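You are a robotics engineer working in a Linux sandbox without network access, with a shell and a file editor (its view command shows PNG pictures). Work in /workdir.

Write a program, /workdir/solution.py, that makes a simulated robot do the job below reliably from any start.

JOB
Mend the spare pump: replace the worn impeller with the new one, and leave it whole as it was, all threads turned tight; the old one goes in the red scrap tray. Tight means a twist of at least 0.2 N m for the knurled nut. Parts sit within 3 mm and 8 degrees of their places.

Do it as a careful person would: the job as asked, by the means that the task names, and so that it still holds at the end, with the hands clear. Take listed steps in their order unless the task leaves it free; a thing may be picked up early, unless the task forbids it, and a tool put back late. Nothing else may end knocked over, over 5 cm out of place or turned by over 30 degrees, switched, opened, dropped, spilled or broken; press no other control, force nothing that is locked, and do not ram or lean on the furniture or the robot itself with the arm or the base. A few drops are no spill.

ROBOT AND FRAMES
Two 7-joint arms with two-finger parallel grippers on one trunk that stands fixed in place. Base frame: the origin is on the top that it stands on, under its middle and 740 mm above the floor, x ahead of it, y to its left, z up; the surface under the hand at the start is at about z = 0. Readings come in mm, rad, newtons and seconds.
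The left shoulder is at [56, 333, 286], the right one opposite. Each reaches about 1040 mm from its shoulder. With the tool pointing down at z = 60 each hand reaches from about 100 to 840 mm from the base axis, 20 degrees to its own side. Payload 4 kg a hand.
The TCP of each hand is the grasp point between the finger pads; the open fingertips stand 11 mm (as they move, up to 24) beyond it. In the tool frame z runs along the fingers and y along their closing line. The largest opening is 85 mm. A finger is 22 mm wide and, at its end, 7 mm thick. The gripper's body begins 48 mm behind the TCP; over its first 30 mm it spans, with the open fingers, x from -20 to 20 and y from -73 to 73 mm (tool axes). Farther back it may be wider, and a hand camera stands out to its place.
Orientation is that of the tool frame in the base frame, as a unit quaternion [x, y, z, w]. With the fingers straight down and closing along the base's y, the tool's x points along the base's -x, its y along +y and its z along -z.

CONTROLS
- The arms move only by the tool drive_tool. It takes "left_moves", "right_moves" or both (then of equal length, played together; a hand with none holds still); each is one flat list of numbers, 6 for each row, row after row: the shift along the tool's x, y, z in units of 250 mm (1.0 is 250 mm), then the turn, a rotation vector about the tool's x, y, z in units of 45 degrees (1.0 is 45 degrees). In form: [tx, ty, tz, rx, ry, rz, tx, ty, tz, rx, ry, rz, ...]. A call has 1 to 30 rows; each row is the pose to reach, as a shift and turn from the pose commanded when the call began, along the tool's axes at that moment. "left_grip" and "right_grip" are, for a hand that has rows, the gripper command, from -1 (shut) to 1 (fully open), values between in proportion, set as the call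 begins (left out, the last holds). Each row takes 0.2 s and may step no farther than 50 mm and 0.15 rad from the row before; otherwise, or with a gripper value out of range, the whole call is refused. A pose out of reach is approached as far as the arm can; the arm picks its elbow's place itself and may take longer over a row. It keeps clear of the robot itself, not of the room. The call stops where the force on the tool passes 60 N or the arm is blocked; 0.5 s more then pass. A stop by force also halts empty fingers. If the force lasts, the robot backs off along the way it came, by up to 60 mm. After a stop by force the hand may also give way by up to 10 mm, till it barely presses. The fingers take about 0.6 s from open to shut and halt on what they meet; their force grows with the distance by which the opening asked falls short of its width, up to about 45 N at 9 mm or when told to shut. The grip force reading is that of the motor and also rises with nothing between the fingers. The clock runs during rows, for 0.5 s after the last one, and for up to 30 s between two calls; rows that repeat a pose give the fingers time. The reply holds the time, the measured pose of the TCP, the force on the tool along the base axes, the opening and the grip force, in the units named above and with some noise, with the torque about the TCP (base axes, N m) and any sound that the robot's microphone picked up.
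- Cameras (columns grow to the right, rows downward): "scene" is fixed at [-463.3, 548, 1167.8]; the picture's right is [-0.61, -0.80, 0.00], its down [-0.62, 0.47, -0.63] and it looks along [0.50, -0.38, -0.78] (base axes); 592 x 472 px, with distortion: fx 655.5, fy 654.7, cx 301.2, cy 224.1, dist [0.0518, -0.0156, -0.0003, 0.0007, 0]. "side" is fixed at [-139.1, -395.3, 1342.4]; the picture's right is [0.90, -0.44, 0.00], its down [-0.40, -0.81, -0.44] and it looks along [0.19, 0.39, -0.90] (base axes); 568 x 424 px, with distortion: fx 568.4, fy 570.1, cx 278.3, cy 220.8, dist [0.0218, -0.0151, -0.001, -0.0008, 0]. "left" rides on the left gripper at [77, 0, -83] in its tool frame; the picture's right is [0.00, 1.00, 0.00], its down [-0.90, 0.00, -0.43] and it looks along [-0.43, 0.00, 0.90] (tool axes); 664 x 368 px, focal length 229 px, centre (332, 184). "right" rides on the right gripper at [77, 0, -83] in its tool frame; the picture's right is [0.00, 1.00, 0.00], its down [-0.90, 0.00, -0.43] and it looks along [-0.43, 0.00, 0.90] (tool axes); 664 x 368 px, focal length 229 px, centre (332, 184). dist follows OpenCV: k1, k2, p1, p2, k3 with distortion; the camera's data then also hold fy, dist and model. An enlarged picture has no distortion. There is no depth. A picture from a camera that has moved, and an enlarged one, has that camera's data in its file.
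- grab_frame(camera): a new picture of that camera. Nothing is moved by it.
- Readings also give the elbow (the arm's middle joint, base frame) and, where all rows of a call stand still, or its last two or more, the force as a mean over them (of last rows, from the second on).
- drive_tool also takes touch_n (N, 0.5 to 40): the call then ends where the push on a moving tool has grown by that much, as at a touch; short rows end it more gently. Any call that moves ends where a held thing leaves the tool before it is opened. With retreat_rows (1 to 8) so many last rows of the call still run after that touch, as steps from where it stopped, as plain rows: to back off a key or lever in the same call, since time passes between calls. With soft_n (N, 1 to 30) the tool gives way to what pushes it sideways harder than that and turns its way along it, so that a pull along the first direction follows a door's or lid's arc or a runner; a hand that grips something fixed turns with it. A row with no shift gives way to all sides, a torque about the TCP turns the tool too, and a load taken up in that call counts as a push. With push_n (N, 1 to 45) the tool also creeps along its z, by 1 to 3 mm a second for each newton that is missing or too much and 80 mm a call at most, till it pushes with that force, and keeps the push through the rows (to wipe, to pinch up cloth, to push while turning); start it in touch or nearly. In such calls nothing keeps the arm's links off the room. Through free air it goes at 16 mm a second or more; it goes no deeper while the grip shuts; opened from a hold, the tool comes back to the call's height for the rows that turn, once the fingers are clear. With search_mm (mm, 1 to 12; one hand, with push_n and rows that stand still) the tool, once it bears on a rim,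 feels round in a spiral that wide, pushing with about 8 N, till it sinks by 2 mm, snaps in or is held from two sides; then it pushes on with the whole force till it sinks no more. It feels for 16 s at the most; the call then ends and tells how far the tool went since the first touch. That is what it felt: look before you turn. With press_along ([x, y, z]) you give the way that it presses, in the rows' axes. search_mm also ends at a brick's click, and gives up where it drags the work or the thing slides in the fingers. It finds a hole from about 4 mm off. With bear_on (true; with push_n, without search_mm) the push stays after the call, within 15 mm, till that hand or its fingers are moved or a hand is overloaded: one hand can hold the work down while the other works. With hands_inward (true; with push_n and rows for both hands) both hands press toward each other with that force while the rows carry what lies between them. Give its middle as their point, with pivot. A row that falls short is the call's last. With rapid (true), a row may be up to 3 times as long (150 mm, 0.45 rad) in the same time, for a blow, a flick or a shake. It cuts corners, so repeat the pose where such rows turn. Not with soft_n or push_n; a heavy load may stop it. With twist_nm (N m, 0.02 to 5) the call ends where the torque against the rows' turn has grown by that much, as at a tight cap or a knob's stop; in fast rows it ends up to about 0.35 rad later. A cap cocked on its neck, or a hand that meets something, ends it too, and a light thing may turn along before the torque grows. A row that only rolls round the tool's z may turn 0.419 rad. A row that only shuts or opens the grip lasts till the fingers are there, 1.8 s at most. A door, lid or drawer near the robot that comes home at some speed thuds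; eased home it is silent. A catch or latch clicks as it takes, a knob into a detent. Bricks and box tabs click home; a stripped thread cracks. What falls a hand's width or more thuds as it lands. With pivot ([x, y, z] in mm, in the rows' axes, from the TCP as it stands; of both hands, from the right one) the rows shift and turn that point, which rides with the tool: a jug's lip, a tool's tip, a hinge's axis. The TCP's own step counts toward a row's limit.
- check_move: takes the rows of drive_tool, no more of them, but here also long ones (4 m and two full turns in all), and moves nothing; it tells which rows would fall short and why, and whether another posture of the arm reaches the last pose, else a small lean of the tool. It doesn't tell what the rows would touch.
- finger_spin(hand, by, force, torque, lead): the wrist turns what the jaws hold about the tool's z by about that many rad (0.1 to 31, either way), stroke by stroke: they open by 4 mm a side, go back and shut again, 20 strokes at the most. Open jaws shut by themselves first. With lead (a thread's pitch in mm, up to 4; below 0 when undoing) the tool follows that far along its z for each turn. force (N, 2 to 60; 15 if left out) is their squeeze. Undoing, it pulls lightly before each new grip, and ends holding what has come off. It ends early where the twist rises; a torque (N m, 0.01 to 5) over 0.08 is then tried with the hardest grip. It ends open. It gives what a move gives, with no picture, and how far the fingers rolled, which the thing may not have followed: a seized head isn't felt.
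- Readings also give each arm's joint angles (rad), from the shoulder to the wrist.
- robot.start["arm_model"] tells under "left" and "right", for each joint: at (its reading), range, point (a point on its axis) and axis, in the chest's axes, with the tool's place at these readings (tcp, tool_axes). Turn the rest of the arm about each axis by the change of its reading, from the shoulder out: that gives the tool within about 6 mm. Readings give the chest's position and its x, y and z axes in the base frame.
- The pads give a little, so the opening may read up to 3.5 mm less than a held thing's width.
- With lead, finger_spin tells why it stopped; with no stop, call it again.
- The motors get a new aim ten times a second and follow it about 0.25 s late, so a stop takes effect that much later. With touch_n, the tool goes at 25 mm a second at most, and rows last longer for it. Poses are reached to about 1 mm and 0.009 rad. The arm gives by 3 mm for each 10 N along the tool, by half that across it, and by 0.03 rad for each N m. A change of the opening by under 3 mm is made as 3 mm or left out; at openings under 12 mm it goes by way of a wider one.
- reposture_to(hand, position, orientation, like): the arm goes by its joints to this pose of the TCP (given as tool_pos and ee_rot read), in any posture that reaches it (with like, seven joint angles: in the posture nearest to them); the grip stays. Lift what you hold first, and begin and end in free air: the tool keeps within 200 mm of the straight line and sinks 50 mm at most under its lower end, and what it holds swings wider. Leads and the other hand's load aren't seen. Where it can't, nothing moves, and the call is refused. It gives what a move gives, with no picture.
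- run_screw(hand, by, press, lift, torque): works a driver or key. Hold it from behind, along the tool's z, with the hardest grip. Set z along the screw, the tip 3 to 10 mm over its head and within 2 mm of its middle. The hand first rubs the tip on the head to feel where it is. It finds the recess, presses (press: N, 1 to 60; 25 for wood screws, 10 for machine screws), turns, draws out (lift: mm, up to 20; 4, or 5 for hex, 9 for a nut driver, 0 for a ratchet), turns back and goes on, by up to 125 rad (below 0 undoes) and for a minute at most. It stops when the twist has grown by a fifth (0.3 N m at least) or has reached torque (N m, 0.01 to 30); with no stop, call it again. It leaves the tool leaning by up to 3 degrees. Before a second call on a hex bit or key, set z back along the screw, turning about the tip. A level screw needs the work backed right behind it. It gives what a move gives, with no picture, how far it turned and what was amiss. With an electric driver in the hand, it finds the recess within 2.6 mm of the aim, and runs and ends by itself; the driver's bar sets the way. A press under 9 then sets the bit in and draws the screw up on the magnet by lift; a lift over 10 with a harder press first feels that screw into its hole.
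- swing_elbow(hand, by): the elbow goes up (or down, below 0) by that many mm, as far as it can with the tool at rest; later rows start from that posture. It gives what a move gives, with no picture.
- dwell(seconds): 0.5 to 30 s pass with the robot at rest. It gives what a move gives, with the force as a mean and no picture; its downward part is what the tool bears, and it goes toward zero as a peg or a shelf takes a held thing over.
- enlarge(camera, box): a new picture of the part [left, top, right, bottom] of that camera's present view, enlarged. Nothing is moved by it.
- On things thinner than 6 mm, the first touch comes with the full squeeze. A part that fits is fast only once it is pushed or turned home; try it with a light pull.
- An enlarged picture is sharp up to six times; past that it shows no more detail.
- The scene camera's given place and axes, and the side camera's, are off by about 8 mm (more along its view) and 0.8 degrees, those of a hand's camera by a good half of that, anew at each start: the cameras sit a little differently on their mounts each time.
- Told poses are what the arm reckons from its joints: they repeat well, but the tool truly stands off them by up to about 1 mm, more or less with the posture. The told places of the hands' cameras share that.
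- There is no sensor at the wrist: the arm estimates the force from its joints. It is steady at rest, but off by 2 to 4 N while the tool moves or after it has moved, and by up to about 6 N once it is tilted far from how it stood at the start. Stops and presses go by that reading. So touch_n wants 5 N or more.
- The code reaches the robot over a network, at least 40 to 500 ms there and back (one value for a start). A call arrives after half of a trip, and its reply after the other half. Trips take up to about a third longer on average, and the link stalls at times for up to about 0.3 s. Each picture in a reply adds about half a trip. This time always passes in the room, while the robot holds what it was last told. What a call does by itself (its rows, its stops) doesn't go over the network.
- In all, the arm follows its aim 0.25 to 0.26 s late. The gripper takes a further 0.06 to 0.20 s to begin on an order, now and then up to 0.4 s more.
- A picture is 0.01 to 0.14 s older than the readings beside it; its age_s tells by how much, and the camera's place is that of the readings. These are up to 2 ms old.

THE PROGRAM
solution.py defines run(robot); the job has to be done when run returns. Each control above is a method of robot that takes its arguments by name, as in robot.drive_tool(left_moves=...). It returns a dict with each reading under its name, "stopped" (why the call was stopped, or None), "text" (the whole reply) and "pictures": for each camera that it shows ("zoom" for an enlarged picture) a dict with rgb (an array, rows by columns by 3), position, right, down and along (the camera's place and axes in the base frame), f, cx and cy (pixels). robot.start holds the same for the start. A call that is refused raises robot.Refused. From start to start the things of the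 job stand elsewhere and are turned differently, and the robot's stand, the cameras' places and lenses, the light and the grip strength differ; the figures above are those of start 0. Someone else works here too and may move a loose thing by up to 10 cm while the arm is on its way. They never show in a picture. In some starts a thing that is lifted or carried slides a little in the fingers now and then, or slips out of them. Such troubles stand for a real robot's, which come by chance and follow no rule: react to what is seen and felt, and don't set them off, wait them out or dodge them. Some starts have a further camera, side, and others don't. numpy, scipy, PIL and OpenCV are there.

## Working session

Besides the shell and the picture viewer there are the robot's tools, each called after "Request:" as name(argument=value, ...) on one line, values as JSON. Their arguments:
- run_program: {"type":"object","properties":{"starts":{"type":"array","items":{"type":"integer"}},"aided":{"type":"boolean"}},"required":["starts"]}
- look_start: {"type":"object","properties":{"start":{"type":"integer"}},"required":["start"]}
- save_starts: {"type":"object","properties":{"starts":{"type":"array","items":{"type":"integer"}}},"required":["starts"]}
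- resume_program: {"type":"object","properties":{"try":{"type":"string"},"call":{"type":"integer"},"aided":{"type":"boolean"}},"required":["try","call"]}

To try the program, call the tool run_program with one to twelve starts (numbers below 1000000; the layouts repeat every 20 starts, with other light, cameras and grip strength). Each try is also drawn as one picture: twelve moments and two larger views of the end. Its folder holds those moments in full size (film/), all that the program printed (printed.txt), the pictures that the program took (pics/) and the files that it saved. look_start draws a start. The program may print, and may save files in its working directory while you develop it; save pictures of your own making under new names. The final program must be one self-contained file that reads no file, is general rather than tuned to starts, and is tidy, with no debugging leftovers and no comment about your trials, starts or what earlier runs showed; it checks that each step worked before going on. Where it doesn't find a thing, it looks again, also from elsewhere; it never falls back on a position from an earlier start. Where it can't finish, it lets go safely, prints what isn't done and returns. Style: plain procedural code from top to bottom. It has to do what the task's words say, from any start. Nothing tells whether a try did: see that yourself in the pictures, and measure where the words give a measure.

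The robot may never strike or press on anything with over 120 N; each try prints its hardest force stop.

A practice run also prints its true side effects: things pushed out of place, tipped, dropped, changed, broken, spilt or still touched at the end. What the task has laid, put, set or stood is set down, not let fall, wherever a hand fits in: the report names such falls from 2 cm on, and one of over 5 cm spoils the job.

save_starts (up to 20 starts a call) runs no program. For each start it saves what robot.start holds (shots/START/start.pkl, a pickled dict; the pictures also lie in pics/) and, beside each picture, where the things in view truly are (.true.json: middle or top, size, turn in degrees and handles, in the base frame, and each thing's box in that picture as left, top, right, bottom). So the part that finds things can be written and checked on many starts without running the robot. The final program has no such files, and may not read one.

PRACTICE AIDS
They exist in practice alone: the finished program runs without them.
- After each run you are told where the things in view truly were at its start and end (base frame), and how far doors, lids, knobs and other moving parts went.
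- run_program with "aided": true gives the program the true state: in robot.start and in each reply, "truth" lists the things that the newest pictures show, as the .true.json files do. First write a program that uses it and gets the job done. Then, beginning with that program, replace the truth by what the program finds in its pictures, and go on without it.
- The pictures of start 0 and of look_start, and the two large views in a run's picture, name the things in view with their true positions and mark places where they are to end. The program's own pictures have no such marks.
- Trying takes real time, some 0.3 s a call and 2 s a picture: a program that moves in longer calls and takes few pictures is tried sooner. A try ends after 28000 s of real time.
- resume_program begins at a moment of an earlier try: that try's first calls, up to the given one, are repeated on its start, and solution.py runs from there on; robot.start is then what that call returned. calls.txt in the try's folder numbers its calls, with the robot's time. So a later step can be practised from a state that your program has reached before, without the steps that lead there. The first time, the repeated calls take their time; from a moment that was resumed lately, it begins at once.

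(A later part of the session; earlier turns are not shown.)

```bash
cd /workdir; for p in "191 472 482" "192 507 517" "197 579 589"; do set -- $p; echo == $1; dev/L 061_start$1 $2 $3 190 ' z err' | sed -E 's/ T[-0-9.]+//' | cut -c1-190 | grep -v offset; done
```

```text
== 191
 472 898.9 . r drive [ 0.5 -0.2 34.0 0.0] {'touch_n': 10} -> [237.4 296.9 103.6] y-106.0 F [1.3 0.8 0.4] w25.8 
 472 898.9 > look_at_load right
 473 898.9 fit nut guess [237.4 296.4 76.6 -143.5] -> [237.5 296.5 76.6 -143.5] score 0.62 err [0.5 -0.5 -0.4 0.0] tilt 2
 474 900.1 . r drive [ 0.2 -0.4 5.6 0.0] {'touch_n': 10} -> [237.1 297.3 97.8] y-106.0 F [ 2.1 1.6 -2.1] w25.8 
 474 900.1 > lower right [237.2 296.8 62.0 0.0] 70
 475 900.9 . r drive [0.0 0.0 1.0 0.0] {'touch_n': 10} -> [236.3 297.7 97.9] y-106.0 F [ 1.8 0.5 -0.9] w25.8 
 476 902.7 . r drive [ 0.0 0.0 13.0 0.0] {'touch_n': 6} -> [237.5 298.0 95.3] y-106.0 F [ 1.2 -2.4 -0.2] w25.8 STOP6 touch
 476 902.7 > look_at_load right
 477 902.7 fit nut guess [237.6 297.6 68.3 -143.5] -> [236.7 297.0 68.3 -143.5] score 0.52 err [-0.3 -1.0 -1.7 0.0] tilt 0
 477 902.7 < lower 68.30005229578484
 477 902.7 > has_sunk right [237.2 296.8 62.0 0.0]
 477 902.7 < has_sunk False
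 478 906.1 . r - {'push_n': 10, 'search_mm': 4} -> [237.2 296.5 88.3] y-106.0 F [ 2.0 1.2 -0.1] w25.8 stopped in row 3 (right hand): it sank and bears again, or is held from two sides
 478 906.1 > has_sunk right [237.2 296.8 62.0 0.0]
 479 906.1 fit nut guess [237.2 296.8 62.0 0.0] -> [237.4 296.6 62.0 0.0] score 0.64 err [0.4 -0.4 0.0 0.0] tilt 0
 479 906.1 < has_sunk True
 479 906.1 < insert True
 480 907.3 . r - {'right_grip': -0.11} -> [237.2 296.6 88.4] y-106.0 F [ 2.0 2.1 -0.6] w38.4 
 481 908.3 . r drive [ -0.0 -0.3 -49.7 0.0] -> [237.3 296.8 138.1] y-106.0 F [ 1.9 0.0 -2.1] w38.4 
 482 908.3 fit nut guess [237.2 296.8 62.0 0.0] -> [237.1 296.7 62.0 -0.0] score 0.53 err [0.1 -0.3 0.0 0.0] tilt 0
 482 908.3 < put_in right
 482 908.3 > screw_down right knurled nut
== 192
 507 1066.3 . r drive [-0.1 0.7 0.8 0.0] {'touch_n': 10} -> [211.2 250.1 90.2] y-104.5 F [ 0.1 -0.8 0.4] w24.8 
 508 1067.1 . r drive [-0.5 -0.7 -0.5 0.0] {'touch_n': 10} -> [210.5 249.2 91.2] y-104.5 F [ 0.1 0.0 -0.2] w24.8 
 509 1067.9 . r drive [ 0.5 -0.3 0.5 0.0] {'touch_n': 10} -> [209.6 249.9 91.0] y-104.5 F [ 0.4 -0.3 -0.3] w24.8 
 509 1067.9 > lower right [210.7 249.6 44.0 -0.1] 61
 510 1068.7 . r drive [0.0 0.0 1.0 0.0] {'touch_n': 10} -> [209.6 249.7 89.7] y-104.5 F [ 0.7 -0.3 0.1] w24.8 
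 511 1070.7 . r drive [ 0.0 0.0 22.0 0.0] {'touch_n': 6} -> [209.6 249.9 83.0] y-104.5 F [0.1 1.1 1.2] w24.8 STOP7 touch
 511 1070.7 > look_at_load right
 512 1070.7 fit plate guess [209.9 249.7 54.3 -0.1] -> [209.6 250.0 54.3 -0.1] score 0.71 err [0.6 -1.0 0.3 0.0] tilt 0
 512 1070.7 < lower 54.30006083560077
 512 1070.7 > has_sunk right [210.7 249.6 44.0 -0.1]
 512 1070.7 < has_sunk False
 513 1075.7 . r - {'push_n': 10, 'search_mm': 4} -> [211.3 248.8 72.2] y-104.5 F [-1.2 -1.1 0.8] w24.8 stopped in row 3 (right hand): it sank and bears again, or is held from two side
 513 1075.7 > has_sunk right [210.7 249.6 44.0 -0.1]
 513 1075.7 < has_sunk True
 513 1075.7 < insert True
 514 1076.9 . r - {'right_grip': -0.01} -> [211.3 248.8 72.0] y-104.5 F [-0.6 -0.5 -0.6] w41.6 
 515 1077.9 . r drive [ 0.0 0.0 -65.8 -0.0] -> [211.7 248.5 138.6] y-104.5 F [ 0.5 0.1 -0.6] w41.6 
 516 1077.9 fit plate guess [210.7 249.6 44.0 -0.1] -> [211.7 249.0 44.0 -0.1] score 0.90 err [0.7 -0.0 0.0 0.0] tilt 0
 516 1077.9 < put_in right
 516 1077.9 > put_in pump cover
 516 1077.9 > take_off pump cover
 516 1077.9 > pick_up pump cover [209.1 250.0 48.0 -0.2]
 516 1077.9 > grip right pump cover 0.0
 517 1080.7 . r repos -> [211.3 248.8 345.8] y-104.5 F [ 0.2 1.2 -2.7] w41.6 
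== 197
 579 1123.1 . l drive [ 0.8 -0.3 6.0 0.0] {'touch_n': 10} -> [157.5 49.3 98.2] y108.8 F [ 1.3 -0.3 -0.5] w25.2 {'head pan, tilt': '[-0.154, 1.086]'}
 580 1124.0 . l drive [-0.3 1.0 -0.5 0.0] {'touch_n': 10} -> [156.3 49.5 99.2] y108.8 F [ 0.6 -0.5 -0.7] w25.2 {'head pan, tilt': '[-0.154, 1.086]'}
 580 1124.0 > lower left [156.5 49.2 62.0 0.0] 70
 581 1124.8 . l drive [0.0 0.0 1.0 0.0] {'touch_n': 10} -> [156.1 48.3 97.7] y108.8 F [ 0.2 -0.2 -0.6] w25.2 {'head pan, tilt': '[-0.154, 1.086]'}
 582 1126.5 . l drive [ 0.0 0.0 13.0 0.0] {'touch_n': 6} -> [155.9 49.1 94.4] y108.8 F [ 0.4 1.5 -0.6] w25.2 STOP5 touch
 582 1126.5 > look_at_load left
 583 1126.5 fit nut guess [155.9 49.0 66.7 -144.0] -> [156.1 48.7 66.7 -144.0] score 0.63 err [0.1 -0.3 -0.3 0.0] tilt 1
 583 1126.5 < lower 66.70003902682895
 583 1126.5 > has_sunk left [156.5 49.2 62.0 0.0]
 584 1126.5 fit nut guess [156.5 49.2 62.0 0.0] -> [155.0 52.6 62.0 -0.0] score 0.52 err [-1.0 3.6 -5.0 0.0] tilt 1
 584 1126.5 < has_sunk False
 585 1144.6 . l - {'push_n': 10, 'search_mm': 4} -> [156.0 49.3 88.2] y109.0 F [-0.8 1.6 9.4] w25.2 {'the left tool went since the first touch': '[0.0, -0.4, -0.8]', 'head pan, tilt':
 585 1144.6 > has_sunk left [156.5 49.2 62.0 0.0]
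 586 1144.6 fit nut guess [156.5 49.2 62.0 0.0] -> [156.5 49.0 62.0 0.0] score 0.67 err [0.5 -1.0 0.0 0.0] tilt 0
 586 1144.6 < has_sunk True
 586 1144.6 < insert True
 587 1146.7 . l - {'left_grip': -0.11} -> [156.0 49.2 88.2] y109.0 F [0.1 0.6 0.6] w38.1 {'head pan, tilt': '[-0.154, 1.086]'}
 588 1147.8 . l drive [ -0.8 -0.2 -49.8 0.0] -> [155.6 50.2 135.5] y109.1 F [ 0.3 -0.2 0.3] w38.1 {'head pan, tilt': '[-0.154, 1.086]'}
 589 1147.8 fit nut guess [156.5 49.2 62.0 0.0] -> [156.5 49.2 62.0 0.0] score 0.60 err [0.5 -0.8 0.0 0.0] tilt 0
 589 1147.8 < put_in left
 589 1147.8 > screw_down left knurled nut
```

```bash
cd /workdir; ls; ls dev; wc -l dev/core.py solution.py; cmp dev/core.py dev/core_v14.py && echo same
```

```text
dev
pics
runs
shots
solution.py
start0
view
L
att3.pkl
att3.txt
base.py
brief.py
col.pkl
core.py
core_v1.py
core_v10.py
core_v11.py
core_v12.py
core_v13.py
core_v14.py
core_v2.py
core_v3.py
core_v4.py
core_v5.py
core_v6.py
core_v7.py
core_v8.py
core_v9.py
drops.py
dump.py
ed.py
edit1.py
edit10.py
edit2.py
edit3.py
edit4.py
edit5.py
edit6.py
edit7.py
edit8.py
edit9.py
hooks.py
kin.py
mk.sh
mounts.pkl
replay.py
scores.pkl
sheet.py
showmap.py
showmap2.py
slide3.pkl
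solution_018.py
strokes.py
t_203.py
t_att.py
t_att2.py
t_att3.py
t_best.py
t_brass.py
t_cal.py
t_col.py
t_col2.py
t_col3.py
t_dbg.py
t_falls.py
t_find.py
t_home.py
t_insp.py
t_lane.py
t_map.py
t_motor.py
t_near.py
t_nutgeo.py
t_rect.py
t_refit.py
t_score.py
t_score2.py
t_score3.py
t_slide.py
t_slide2.py
t_slide3.py
t_tilts.py
t_top.py
t_vane.py
t_way.py
tab.py
twists.py
vis.py
x_318.py
x_c192.py
x_case.py
x_caught.py
x_corner.py
x_drop.py
x_elbow.py
x_load.py
x_many.py
x_push.py
x_r160.py
x_rec.py
x_stud.py
x_survey.py
x_survey2.py
x_tight.py
x_tip.py
x_tip1.py
  1516 dev/core.py
  1622 solution.py
  3138 total
same
```

```bash
cd /workdir; sed -n 1,420p dev/core.py
```

```text
"""Mend the spare pump: open it, swap the worn impeller for the new one, close it, tighten the nuts.

All things are found with the hand cameras, by fitting their edges to enlarged pictures.
Lengths are in mm and angles in rad. A pose is [x, y, z of the thing's underside, yaw].
"""
from contextlib import suppress
from functools import cache
from itertools import product
from operator import itemgetter
from types import SimpleNamespace as Record

import cv2
import numpy as np
from scipy.ndimage import binary_dilation, binary_opening, distance_transform_edt, label
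from scipy.optimize import least_squares
from scipy.spatial.transform import Rotation

UPPER_ARM, FOREARM, WRIST_TO_TCP, SHOULDER_Z = 420.8, 314.3, 309.5, 285.8
FINGERTIP = 24.0        # how far the nearly shut fingers reach beyond the TCP
CARRY_Z = 138.0         # TCP height at which a held part clears the pump
HIGH_Z = 345.0          # TCP height at which it clears everything on the bench
LEANS = (0.0, -0.17, 0.17, -0.35, 0.35)
STUD_RADIUS, STUD_ANGLES = 54.0, np.radians([60, 180, 300])
PITCH = 1.0
THREAD = 6.0            # a nut's travel from the thread's start to its seat
TIGHT = 0.25            # N m; the job asks for 0.2
TIP_LEAN = -0.2         # of the hand that grips a tipped part
CORNER_LEANS = (0.9, 0.4, -0.4)         # of the hand that reaches into a corner
LEAST_LEAN, MOST_LEAN = -0.65, 1.28     # at which the camera and the wrist still clear the bench
LANES = np.arange(16) * np.pi / 8       # the yaws that a leaning hand chooses from
TRAY_FLOOR = 4.0
GOOD_FIT = 0.35         # edge agreement that confirms a thing at its expected place
FAIR_FIT = 0.45         # that ends the search for a lost part
SURE_FIT = 0.55         # and that tells a thing from others anywhere
SIZE_BIAS = 1.4         # a held part's size makes it seem this much nearer than it is
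NO_MATCH = (0.0, None, None)
FAR_LIMIT = 320.0       # beyond this, from the pump along its motor, the bench's back wall is near
CELL = 4.0              # of the bench map
# Colours: the least and the most lightness, redness and yellowness against the bench top.
GREY = (-1.2, -0.25, -0.38), (-0.4, -0.12, -0.2)
WHITE = (0.15, -0.25, -0.35), (0.8, -0.08, -0.12)
BROWN = (-1.2, -0.06, -0.14), (-0.5, 0.1, 0.05)
BRASS = (-1.3, -0.15, 0.2), (0.4, 0.3, 1.0)
FIRST_STATIONS = [(330, 220), (330, -220), (250, 0), (230, 380), (230, -380)]


class Trouble(Exception):
    """A step can't be done."""


class Barred(Trouble):
    """The hand has no room at a place."""


class Lost(Trouble):
    """A part has slipped out of the fingers or is not where it should be."""


# ---------------------------------------------------------------- geometry

def wrap(angle, period=2 * np.pi):
    return (angle + period / 2) % period - period / 2


def spun(yaw):
    return Rotation.from_euler('z', yaw).as_matrix()


def heading(angle):
    return np.array([np.cos(angle), np.sin(angle)])


def apart(points, point):
    """Level distance."""
    return np.linalg.norm(np.asarray(points)[..., :2] - np.asarray(point)[:2], axis=-1)


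def grid(centre, n, step, z):
    line = np.arange(-n, n + 1) * step
    x, y = np.meshgrid(line + centre[0], line + centre[1], indexing='ij')
    return np.dstack([x, y, np.full(x.shape, z)])


def placed(edges, pose):
    """Edge points are rows of a position and a level normal."""
    turn = spun(pose[3])
    return np.c_[edges[:, :3] @ turn.T + pose[:3], edges[:, 3:] @ turn.T]


def relative(points, pose):
    """Points in the axes of a pose."""
    return (np.asarray(points)[..., :2] - pose[:2]) @ spun(pose[3])[:2, :2]


def ring(radius, z, n, centre=(0, 0)):
    normal = heading(np.linspace(0, 2 * np.pi, n, endpoint=False)).T
    return np.c_[centre + radius * normal, np.full(n, z), normal, np.zeros(n)]


def square(half, z, n):
    side = np.array([[half, t * half, z, 1, 0, 0] for t in np.linspace(-0.75, 0.75, n)])
    return np.vstack([placed(side, [0, 0, 0, k * np.pi / 2]) for k in range(4)])


def at_studs(radius, z, n):
    return np.vstack([ring(radius, z, n, STUD_RADIUS * heading(a)) for a in STUD_ANGLES])


def stud_pose(pump, k):
    return np.array([*(pump[:2] + STUD_RADIUS * heading(pump[3] + STUD_ANGLES[k])), NUT.seat, 0])


# Shapes. edges: the sharp ones, as seen from above; solid: its cylinders (radius, from, to), the
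# widest first; period: the turn after which it looks the same (0 if round); marks: the radius of
# the edges that show its turn; step: of the search; hold: TCP height over its underside when
# gripped; seat and entry: its underside's height at home in the pump, and just clear of it;
# tilts: at which it may come to rest after a fall.
NUT = Record(edges=np.vstack([ring(13, 14.4, 44), ring(3.2, 15, 40)]),
             solid=[(12.7, 5.5, 15), (6.6, 0, 5.5)], bore=3.2, radius=13, height=15,
             tilt=0, tilts=(0, 0.73, np.pi / 2, 2.9, np.pi),
             period=0, marks=0, step=0.4, hold=27, width=25.7, opening=38, seat=56, entry=71)
COVER = Record(edges=np.vstack([ring(46, 8, 60), ring(13.6, 36, 40), ring(17.6, 36, 20),
                                at_studs(11.5, 8, 16), at_studs(3.6, 8, 16)]),
               solid=[(46, 0, 8), (17.6, 8, 36)], bore=13.6, radius=66, height=36,
               tilt=0, tilts=(0, 0.2, 0.4, 0.6, 0.8, 1.0),
               period=2 * np.pi / 3, marks=54, step=1.0, hold=38, width=34.8, opening=52, seat=48, entry=72)
PLATE = Record(edges=np.vstack([ring(34, 2, 60), ring(9.1, 18, 40), ring(12.7, 18, 16)]),
               solid=[(34, 0, 2), (12.7, 2, 18)], bore=9.1, radius=34, height=18,
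               tilt=0, tilts=(0, 0.2, 0.4, 0.6, 1.4, 2.7, np.pi),
               period=0, marks=0, step=0.7, hold=29, width=25.6, opening=42, seat=44, entry=62)
IMPELLER = Record(edges=np.vstack([ring(27, 2, 44), ring(7.5, 25.5, 20), square(3.9, 26, 10)]),
                  solid=[(27, 0, 2), (7.8, 2, 26)], bore=4.4, radius=27, height=26,
                  tilt=0, tilts=(0, 0.2, 0.4, 0.6, 1.4, 1.85, 2.3, 2.45, np.pi),
                  period=np.pi / 2, marks=5, step=0.5, hold=37.5, width=15.8, opening=32, seat=32, entry=52)
PUMP = Record(edges=np.vstack([ring(46, 56, 30), ring(13.6, 84, 20), at_studs(12.7, 70.5, 20)]),
              radius=67, height=84, period=2 * np.pi / 3, marks=54, step=1.5,
              middle=(60, 0), half_size=(130, 68))
TRAY = Record(radius=96, middle=(0, 0), half_size=(75, 60))
MAP = grid((400, 0), 210, CELL, 0.0)[80:340]


def tipped(shape, tilt):
    """The shape tipped toward its x, with the point to grip over its pose: its neck or, if that
    is underneath, its rim. Its edges depend on the view."""
    by_rim = shape is not NUT and tilt > 1
    grasp, width = (1, 2 * shape.radius) if by_rim else (shape.height - 6, shape.width)
    turn = Rotation.from_euler('y', tilt).as_matrix()
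    ends = np.vstack([ring(r, z - grasp, 24)[:, :3] for r, *span in shape.solid for z in span]) @ turn.T
    lift = -ends[:, 2].min()
    changes = dict(edges=None, tilt=tilt, turn=turn, origin=[0, 0, lift] - grasp * turn[:, 2],
                   radius=apart(ends, (0, 0)).max(), height=np.ptp(ends[:, 2]), hold=max(lift, 8) + 17,
                   width=width, opening=shape.opening - shape.width + width, step=max(shape.step, 0.9),
                   period=0 if abs(np.sin(tilt)) < 0.01 else 2 * np.pi, marks=9)
    return Record(**{**vars(shape), **changes})


# ---------------------------------------------------------------- arm motion

def make_arm(robot, name):
    """p and R are the commanded pose of the TCP; mount corrects the camera's told place."""
    picture = robot.start['pictures'][name]
    foot = np.array(robot.start['arm_model'][name]['point'][0][:2])
    arm = Record(robot=robot, name=name, reply=robot.start, foot=foot, side=np.sign(foot[1]),
                 yaw=0.0, lean=0.0, parked=False, load=None, offset=None,
                 mount=np.zeros(6), pump=None, wood=None)
    resync(arm)
    arm.lens = Record(at=(picture['position'] - arm.p) @ arm.R, axes=arm.R.T @ camera_axes(picture),
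                      f=picture['f'], centre=np.array([picture['cx'], picture['cy']]),
                      size=np.array(picture['rgb'].shape[1::-1]))
    return arm


def reading(arm, key):
    return np.array(arm.reply[f'{arm.name}_{key}'], float)


def measured(arm):
    return reading(arm, 'tool_pos'), Rotation.from_quat(reading(arm, 'ee_rot')).as_matrix()


def measured_yaw(arm):
    across = measured(arm)[1][:, 1]
    return arm.yaw + wrap(np.arctan2(-across[0], across[1]) - arm.yaw)


def resync(arm):
    arm.p, arm.R = measured(arm)
    arm.yaw = measured_yaw(arm)


def tool_axes(yaw, lean=0.0):
    """Fingers down, the camera on the side of -heading(yaw), leaning about the closing line."""
    return spun(yaw) @ Rotation.from_euler('y', lean).as_matrix() @ np.diag([-1.0, 1.0, -1.0])


def bearing(arm, p):
    return np.arctan2(p[1] - arm.foot[1], p[0] - arm.foot[0])


def easy_yaw(arm, p):
    """The yaw with the wrist in the middle of its range."""
    return bearing(arm, p) + np.pi


def reach_limits(z, lean=0.0):
    """Least and greatest distance of the TCP from the arm's foot."""
    up = z + WRIST_TO_TCP * np.cos(lean) - SHOULDER_Z
    return np.sqrt(np.maximum(np.array([252.0, 718.0]) ** 2 - up ** 2, 0)) + WRIST_TO_TCP * np.sin(lean)


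def reaches(arm, points, z, lean=0.0):
    distance = apart(points, arm.foot)
    return (distance > max(reach_limits(z, lean)[0], 120)) & (distance < reach_limits(max(z, CARRY_Z), lean)[1])


def hop(arm, p, yaw, lean=0.0):
    """Go by the joints to a pose, with the elbow straight up. High up, where a roundabout way
    does no harm, a refused move is asked for again."""
    out = apart(p, arm.foot) - WRIST_TO_TCP * np.sin(lean)
    up = p[2] + WRIST_TO_TCP * np.cos(lean) - SHOULDER_Z
    elbow = np.arccos(np.clip((out ** 2 + up ** 2 - UPPER_ARM ** 2 - FOREARM ** 2) / (2 * UPPER_ARM * FOREARM), -1, 1))
    shoulder = np.arctan2(out, up) - np.arctan2(FOREARM * np.sin(elbow), UPPER_ARM + FOREARM * np.cos(elbow))
    like = [-arm.side * bearing(arm, p), shoulder, 0, elbow, 0, np.pi - shoulder - elbow - lean,
            -arm.side * wrap(yaw - easy_yaw(arm, p))]
    p, R = np.array(p[:3], float), tool_axes(yaw, lean)
    for _ in range(4 if min(p[2], arm.p[2]) > HIGH_Z - 5 else 1):
        with suppress(arm.robot.Refused):
            arm.reply = arm.robot.reposture_to(hand=arm.name, position=p.tolist(), like=np.array(like).tolist(),
                                               orientation=Rotation.from_matrix(R).as_quat().tolist())
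            break
    else:
        raise Barred(f'the {arm.name} arm has no way to go')
    arm.p, arm.R, arm.yaw, arm.lean, arm.parked = p, R, yaw, lean, False
    if arm.reply['stopped']:
        resync(arm)
        check_load(arm)
        raise Trouble(f'the {arm.name} arm was stopped: {arm.reply["stopped"]}')


def in_reach(arm, p, z):
    """The point nearest to p at this height that the upright hand can go to."""
    least, most = reach_limits(z)
    distance = np.clip(apart(p, arm.foot), max(least + 5, 180), most)
    return np.array([*(arm.foot + distance * heading(bearing(arm, p))), z])


def way_points(arm, start, end, n):
    """The (position, yaw) pairs that divide the straight way between two such pairs into n parts."""
    turns = np.linspace(*[wrap(yaw - easy_yaw(arm, p)) for p, yaw in (start, end)], n + 1)
    points = [in_reach(arm, p, p[2]) for p in np.linspace(start[0], end[0], n + 1)]
    return [(p, easy_yaw(arm, p) + turn) for p, turn in zip(points, turns)][1:-1]


def glide(arm, p, yaw, lean):
    """Go to a pose in short hops, since a long one would swing out in an arc."""
    hops = int(abs(bearing(arm, p) - bearing(arm, arm.p)) / 0.6) + 1
    for stop in way_points(arm, (arm.p, arm.yaw), (p, yaw), hops) + [(p, yaw)]:
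        hop(arm, *stop, lean)


def rows(shift, turn, n):
    return (np.arange(1, n + 1)[:, None] / n * np.r_[shift / 250, turn / (np.pi / 4)]).ravel().tolist()


def can_move(arm, shift, turn=0.0):
    """Whether a shift (base axes) and a turn of the yaw are in reach."""
    moves = rows(np.array(shift) @ arm.R, np.array([0, 0, -turn]), 5)
    return 'every row is in reach' in arm.robot.check_move(**{f'{arm.name}_moves': moves})['text']


def drive(arm, shift, turn, n, **options):
    """Shift and turn in the tool's axes, in n rows. False if the move ended early."""
    arm.reply = arm.robot.drive_tool(**{f'{arm.name}_moves': rows(shift, turn, n)}, **options)
    arm.p, arm.R = arm.p + arm.R @ shift, arm.R @ Rotation.from_rotvec(turn).as_matrix()
    done = not arm.reply['stopped'] and not any('out of reach' in key for key in arm.reply)
    if not done or 'push_n' in options or np.linalg.norm(measured(arm)[0] - arm.p) > 3:
        resync(arm)
    check_load(arm)
    return done


def go(arm, p, yaw=None, step=45.0, **options):
    """Move along a straight line."""
    arm.yaw = arm.yaw if yaw is None else arm.yaw + wrap(yaw - arm.yaw)
    shift = (np.array(p[:3]) - arm.p) @ arm.R
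    turn = Rotation.from_matrix(arm.R.T @ tool_axes(arm.yaw, arm.lean)).as_rotvec()
    n = max(min(np.linalg.norm(shift) / step, 29), np.linalg.norm(turn) / 0.14)
    return drive(arm, shift, turn, int(n) + 1, **options)


def go_to_height(arm, z, **options):
    return go(arm, [*arm.p[:2], z], **options)


def settle(arm, p, within=0.4):
    """Move till the measured position is p, or something is touched."""
    for _ in range(4):
        miss = measured(arm)[0] - p[:3]
        if np.hypot(*miss[:2]) < within and abs(miss[2]) < 1.2:
            return
        arm.p = measured(arm)[0]
        if not go(arm, p, touch_n=10):
            return


def roll(arm, yaw, rise=0.0, **options):
    """Turn the upright tool to this yaw; returns how far it went."""
    start, turn = arm.yaw, yaw - arm.yaw
    arm.yaw += turn / 2
    if drive(arm, np.array([0, 0, -rise]), np.array([0, 0, -turn]), int(abs(turn) / 0.4) + 1, **options):
        arm.yaw = yaw
    return arm.yaw - start


def set_fingers(arm, width):
    arm.load = None
    drive(arm, np.zeros(3), np.zeros(3), 1, **{f'{arm.name}_grip': min(width / 42.5 - 1, 1.0)})


def holds(arm, part, wider=3.0):
    """A tipped part may have been gripped askew, at any width."""
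    width = reading(arm, 'grip_width')
    return width > 5 if part.shape.tilt else -3 < width - part.shape.width < wider


def check_load(arm):
    part = arm.load
    if part and (not holds(arm, part) or 'left the' in (arm.reply['stopped'] or '')):
        arm.load = None
        part.pose = load_pose(arm) * [1, 1, 0, 1]
        raise Lost(f'the {part.name} slipped out of the fingers')


# ---------------------------------------------------------------- pictures

def camera_axes(picture):
    return np.array([picture['right'], picture['down'], picture['along']], float).T


def mounted(view, mount):
    at, axes = view.told
    view.at, view.axes = at + axes @ mount[:3], axes @ Rotation.from_rotvec(mount[3:]).as_matrix()
    return view


def project(view, points):
    local = (points - view.at) @ view.axes
    return view.centre + view.f * local[..., :2] / np.maximum(local[..., 2:], 1.0)


def on_level(view, pixel, z):
    ray = view.axes @ np.r_[(pixel - view.centre) / view.f, 1]
    return view.at + ray * (z - view.at[2]) / ray[2]


def sample(view, image, points):
    pixels = (project(view, points) - 0.5).astype(np.float32)
    return cv2.remap(image, pixels[..., 0], pixels[..., 1], cv2.INTER_LINEAR, borderMode=cv2.BORDER_REPLICATE)


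def pixel_size(view, point):
    return np.linalg.norm(point[:3] - view.at) / view.f


def look(arm, pose=None, radius=0.0, height=0.0):
    """A picture of the hand's camera, enlarged to an upright cylinder at the pose."""
    p, R = measured(arm)
    lens, half, middle = arm.lens, arm.lens.size / 2, arm.lens.size / 2
    if pose is not None:
        camera = mounted(Record(told=(p + R @ lens.at, R @ lens.axes), f=lens.f, centre=lens.centre), arm.mount)
        outline = placed(np.vstack([ring(radius, 0, 24), ring(radius, height, 24)]), pose)
        pixels = project(camera, outline[:, :3]).clip(0, lens.size)
        half = half * np.clip((np.ptp(pixels, axis=0) / lens.size).max(), 1 / 6, 1)
        middle = np.clip((pixels.min(0) + pixels.max(0)) / 2, half, lens.size - half)
    box = np.r_[middle - half, middle + half].round().astype(int).tolist()
    picture = arm.robot.enlarge(camera=arm.name, box=box)['pictures']['zoom']
    return make_view(picture, arm.mount, (p, R), reading(arm, 'grip_width'))


def make_view(picture, mount, tool, opening):
    view = Record(rgb=picture['rgb'], f=picture['f'], centre=np.array([picture['cx'], picture['cy']]),
                  told=(np.array(picture['position'], float), camera_axes(picture)), tool=tool, opening=opening)
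    view.tone = cv2.GaussianBlur(np.sqrt(view.rgb.astype(np.float32) + 6), (0, 0), 0.9)
    return mounted(view, mount)


def visible(view, points):
    """Which points are in the picture and not behind a finger."""
    pixels = project(view, points)
    seen = ((pixels > 2) & (pixels < np.array(view.rgb.shape[1::-1]) - 2)).all(-1)
    p, R = view.tool
    eye, ray = (view.at - p) @ R, (points - view.at) @ R
    for x in (11, 0, -11):
        at = eye + ray * np.clip((eye[0] - x) / np.maximum(-ray[..., :1], 1e-3), 0, 1)
        back, out = FINGERTIP + 1 - at[..., 2], np.abs(at[..., 1]) - view.opening / 2
        seen &= ~((np.abs(at[..., 0]) < 12) & (back > 0) & (out > -1) & (out < 9 + 0.6 * back))
    return seen


def outline(view, shape, pose):
    """The shape's edges. Of a tipped one, those rims and flanks of its solid that the view shows."""
    if shape.edges is not None:
        return shape.edges
    eye = ((view.at - pose[:3]) @ spun(pose[3]) - shape.origin) @ shape.turn
    top = max(high for _, _, high in shape.solid)
    circles = [(r, z) for r, *span in shape.solid for z in span] + [(shape.bore, 0), (shape.bore, top)]
    rims = np.vstack([ring(r, z, int(np.clip(4 * r, 30, 70))) for r, z in circles])
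    aside = heading(np.arctan2(eye[1], eye[0]) + np.pi / 2)
    flanks = [[*(side * r * aside), z] for r, low, high in shape.solid for side in (-1, 1)
              for z in np.arange(low + 1, high, 1.5)]
    points = np.vstack([rims[:, :3], flanks])
    tangents = np.vstack([np.cross([0, 0, 1], rims[:, 3:]), np.tile([0, 0, 1], (len(flanks), 1))])
    rays = (eye - points) / np.linalg.norm(eye)
    probes = points + np.geomspace(0.7, 40, 14)[:, None, None] * rays
    hidden = np.any([(apart(probes, (0, 0)) < r - 0.1) & (probes[..., 2] > low + 0.1) & (probes[..., 2] < high - 0.1)
                     for r, low, high in shape.solid], axis=(0, 1))
    normals = np.cross(tangents, rays) @ shape.turn.T * [1, 1, 0]
    size = np.linalg.norm(normals, axis=1, keepdims=True)
    return np.c_[points @ shape.turn.T + shape.origin, normals / (size + 1e-9)][~hidden & (size[:, 0] > 0.35)]
```

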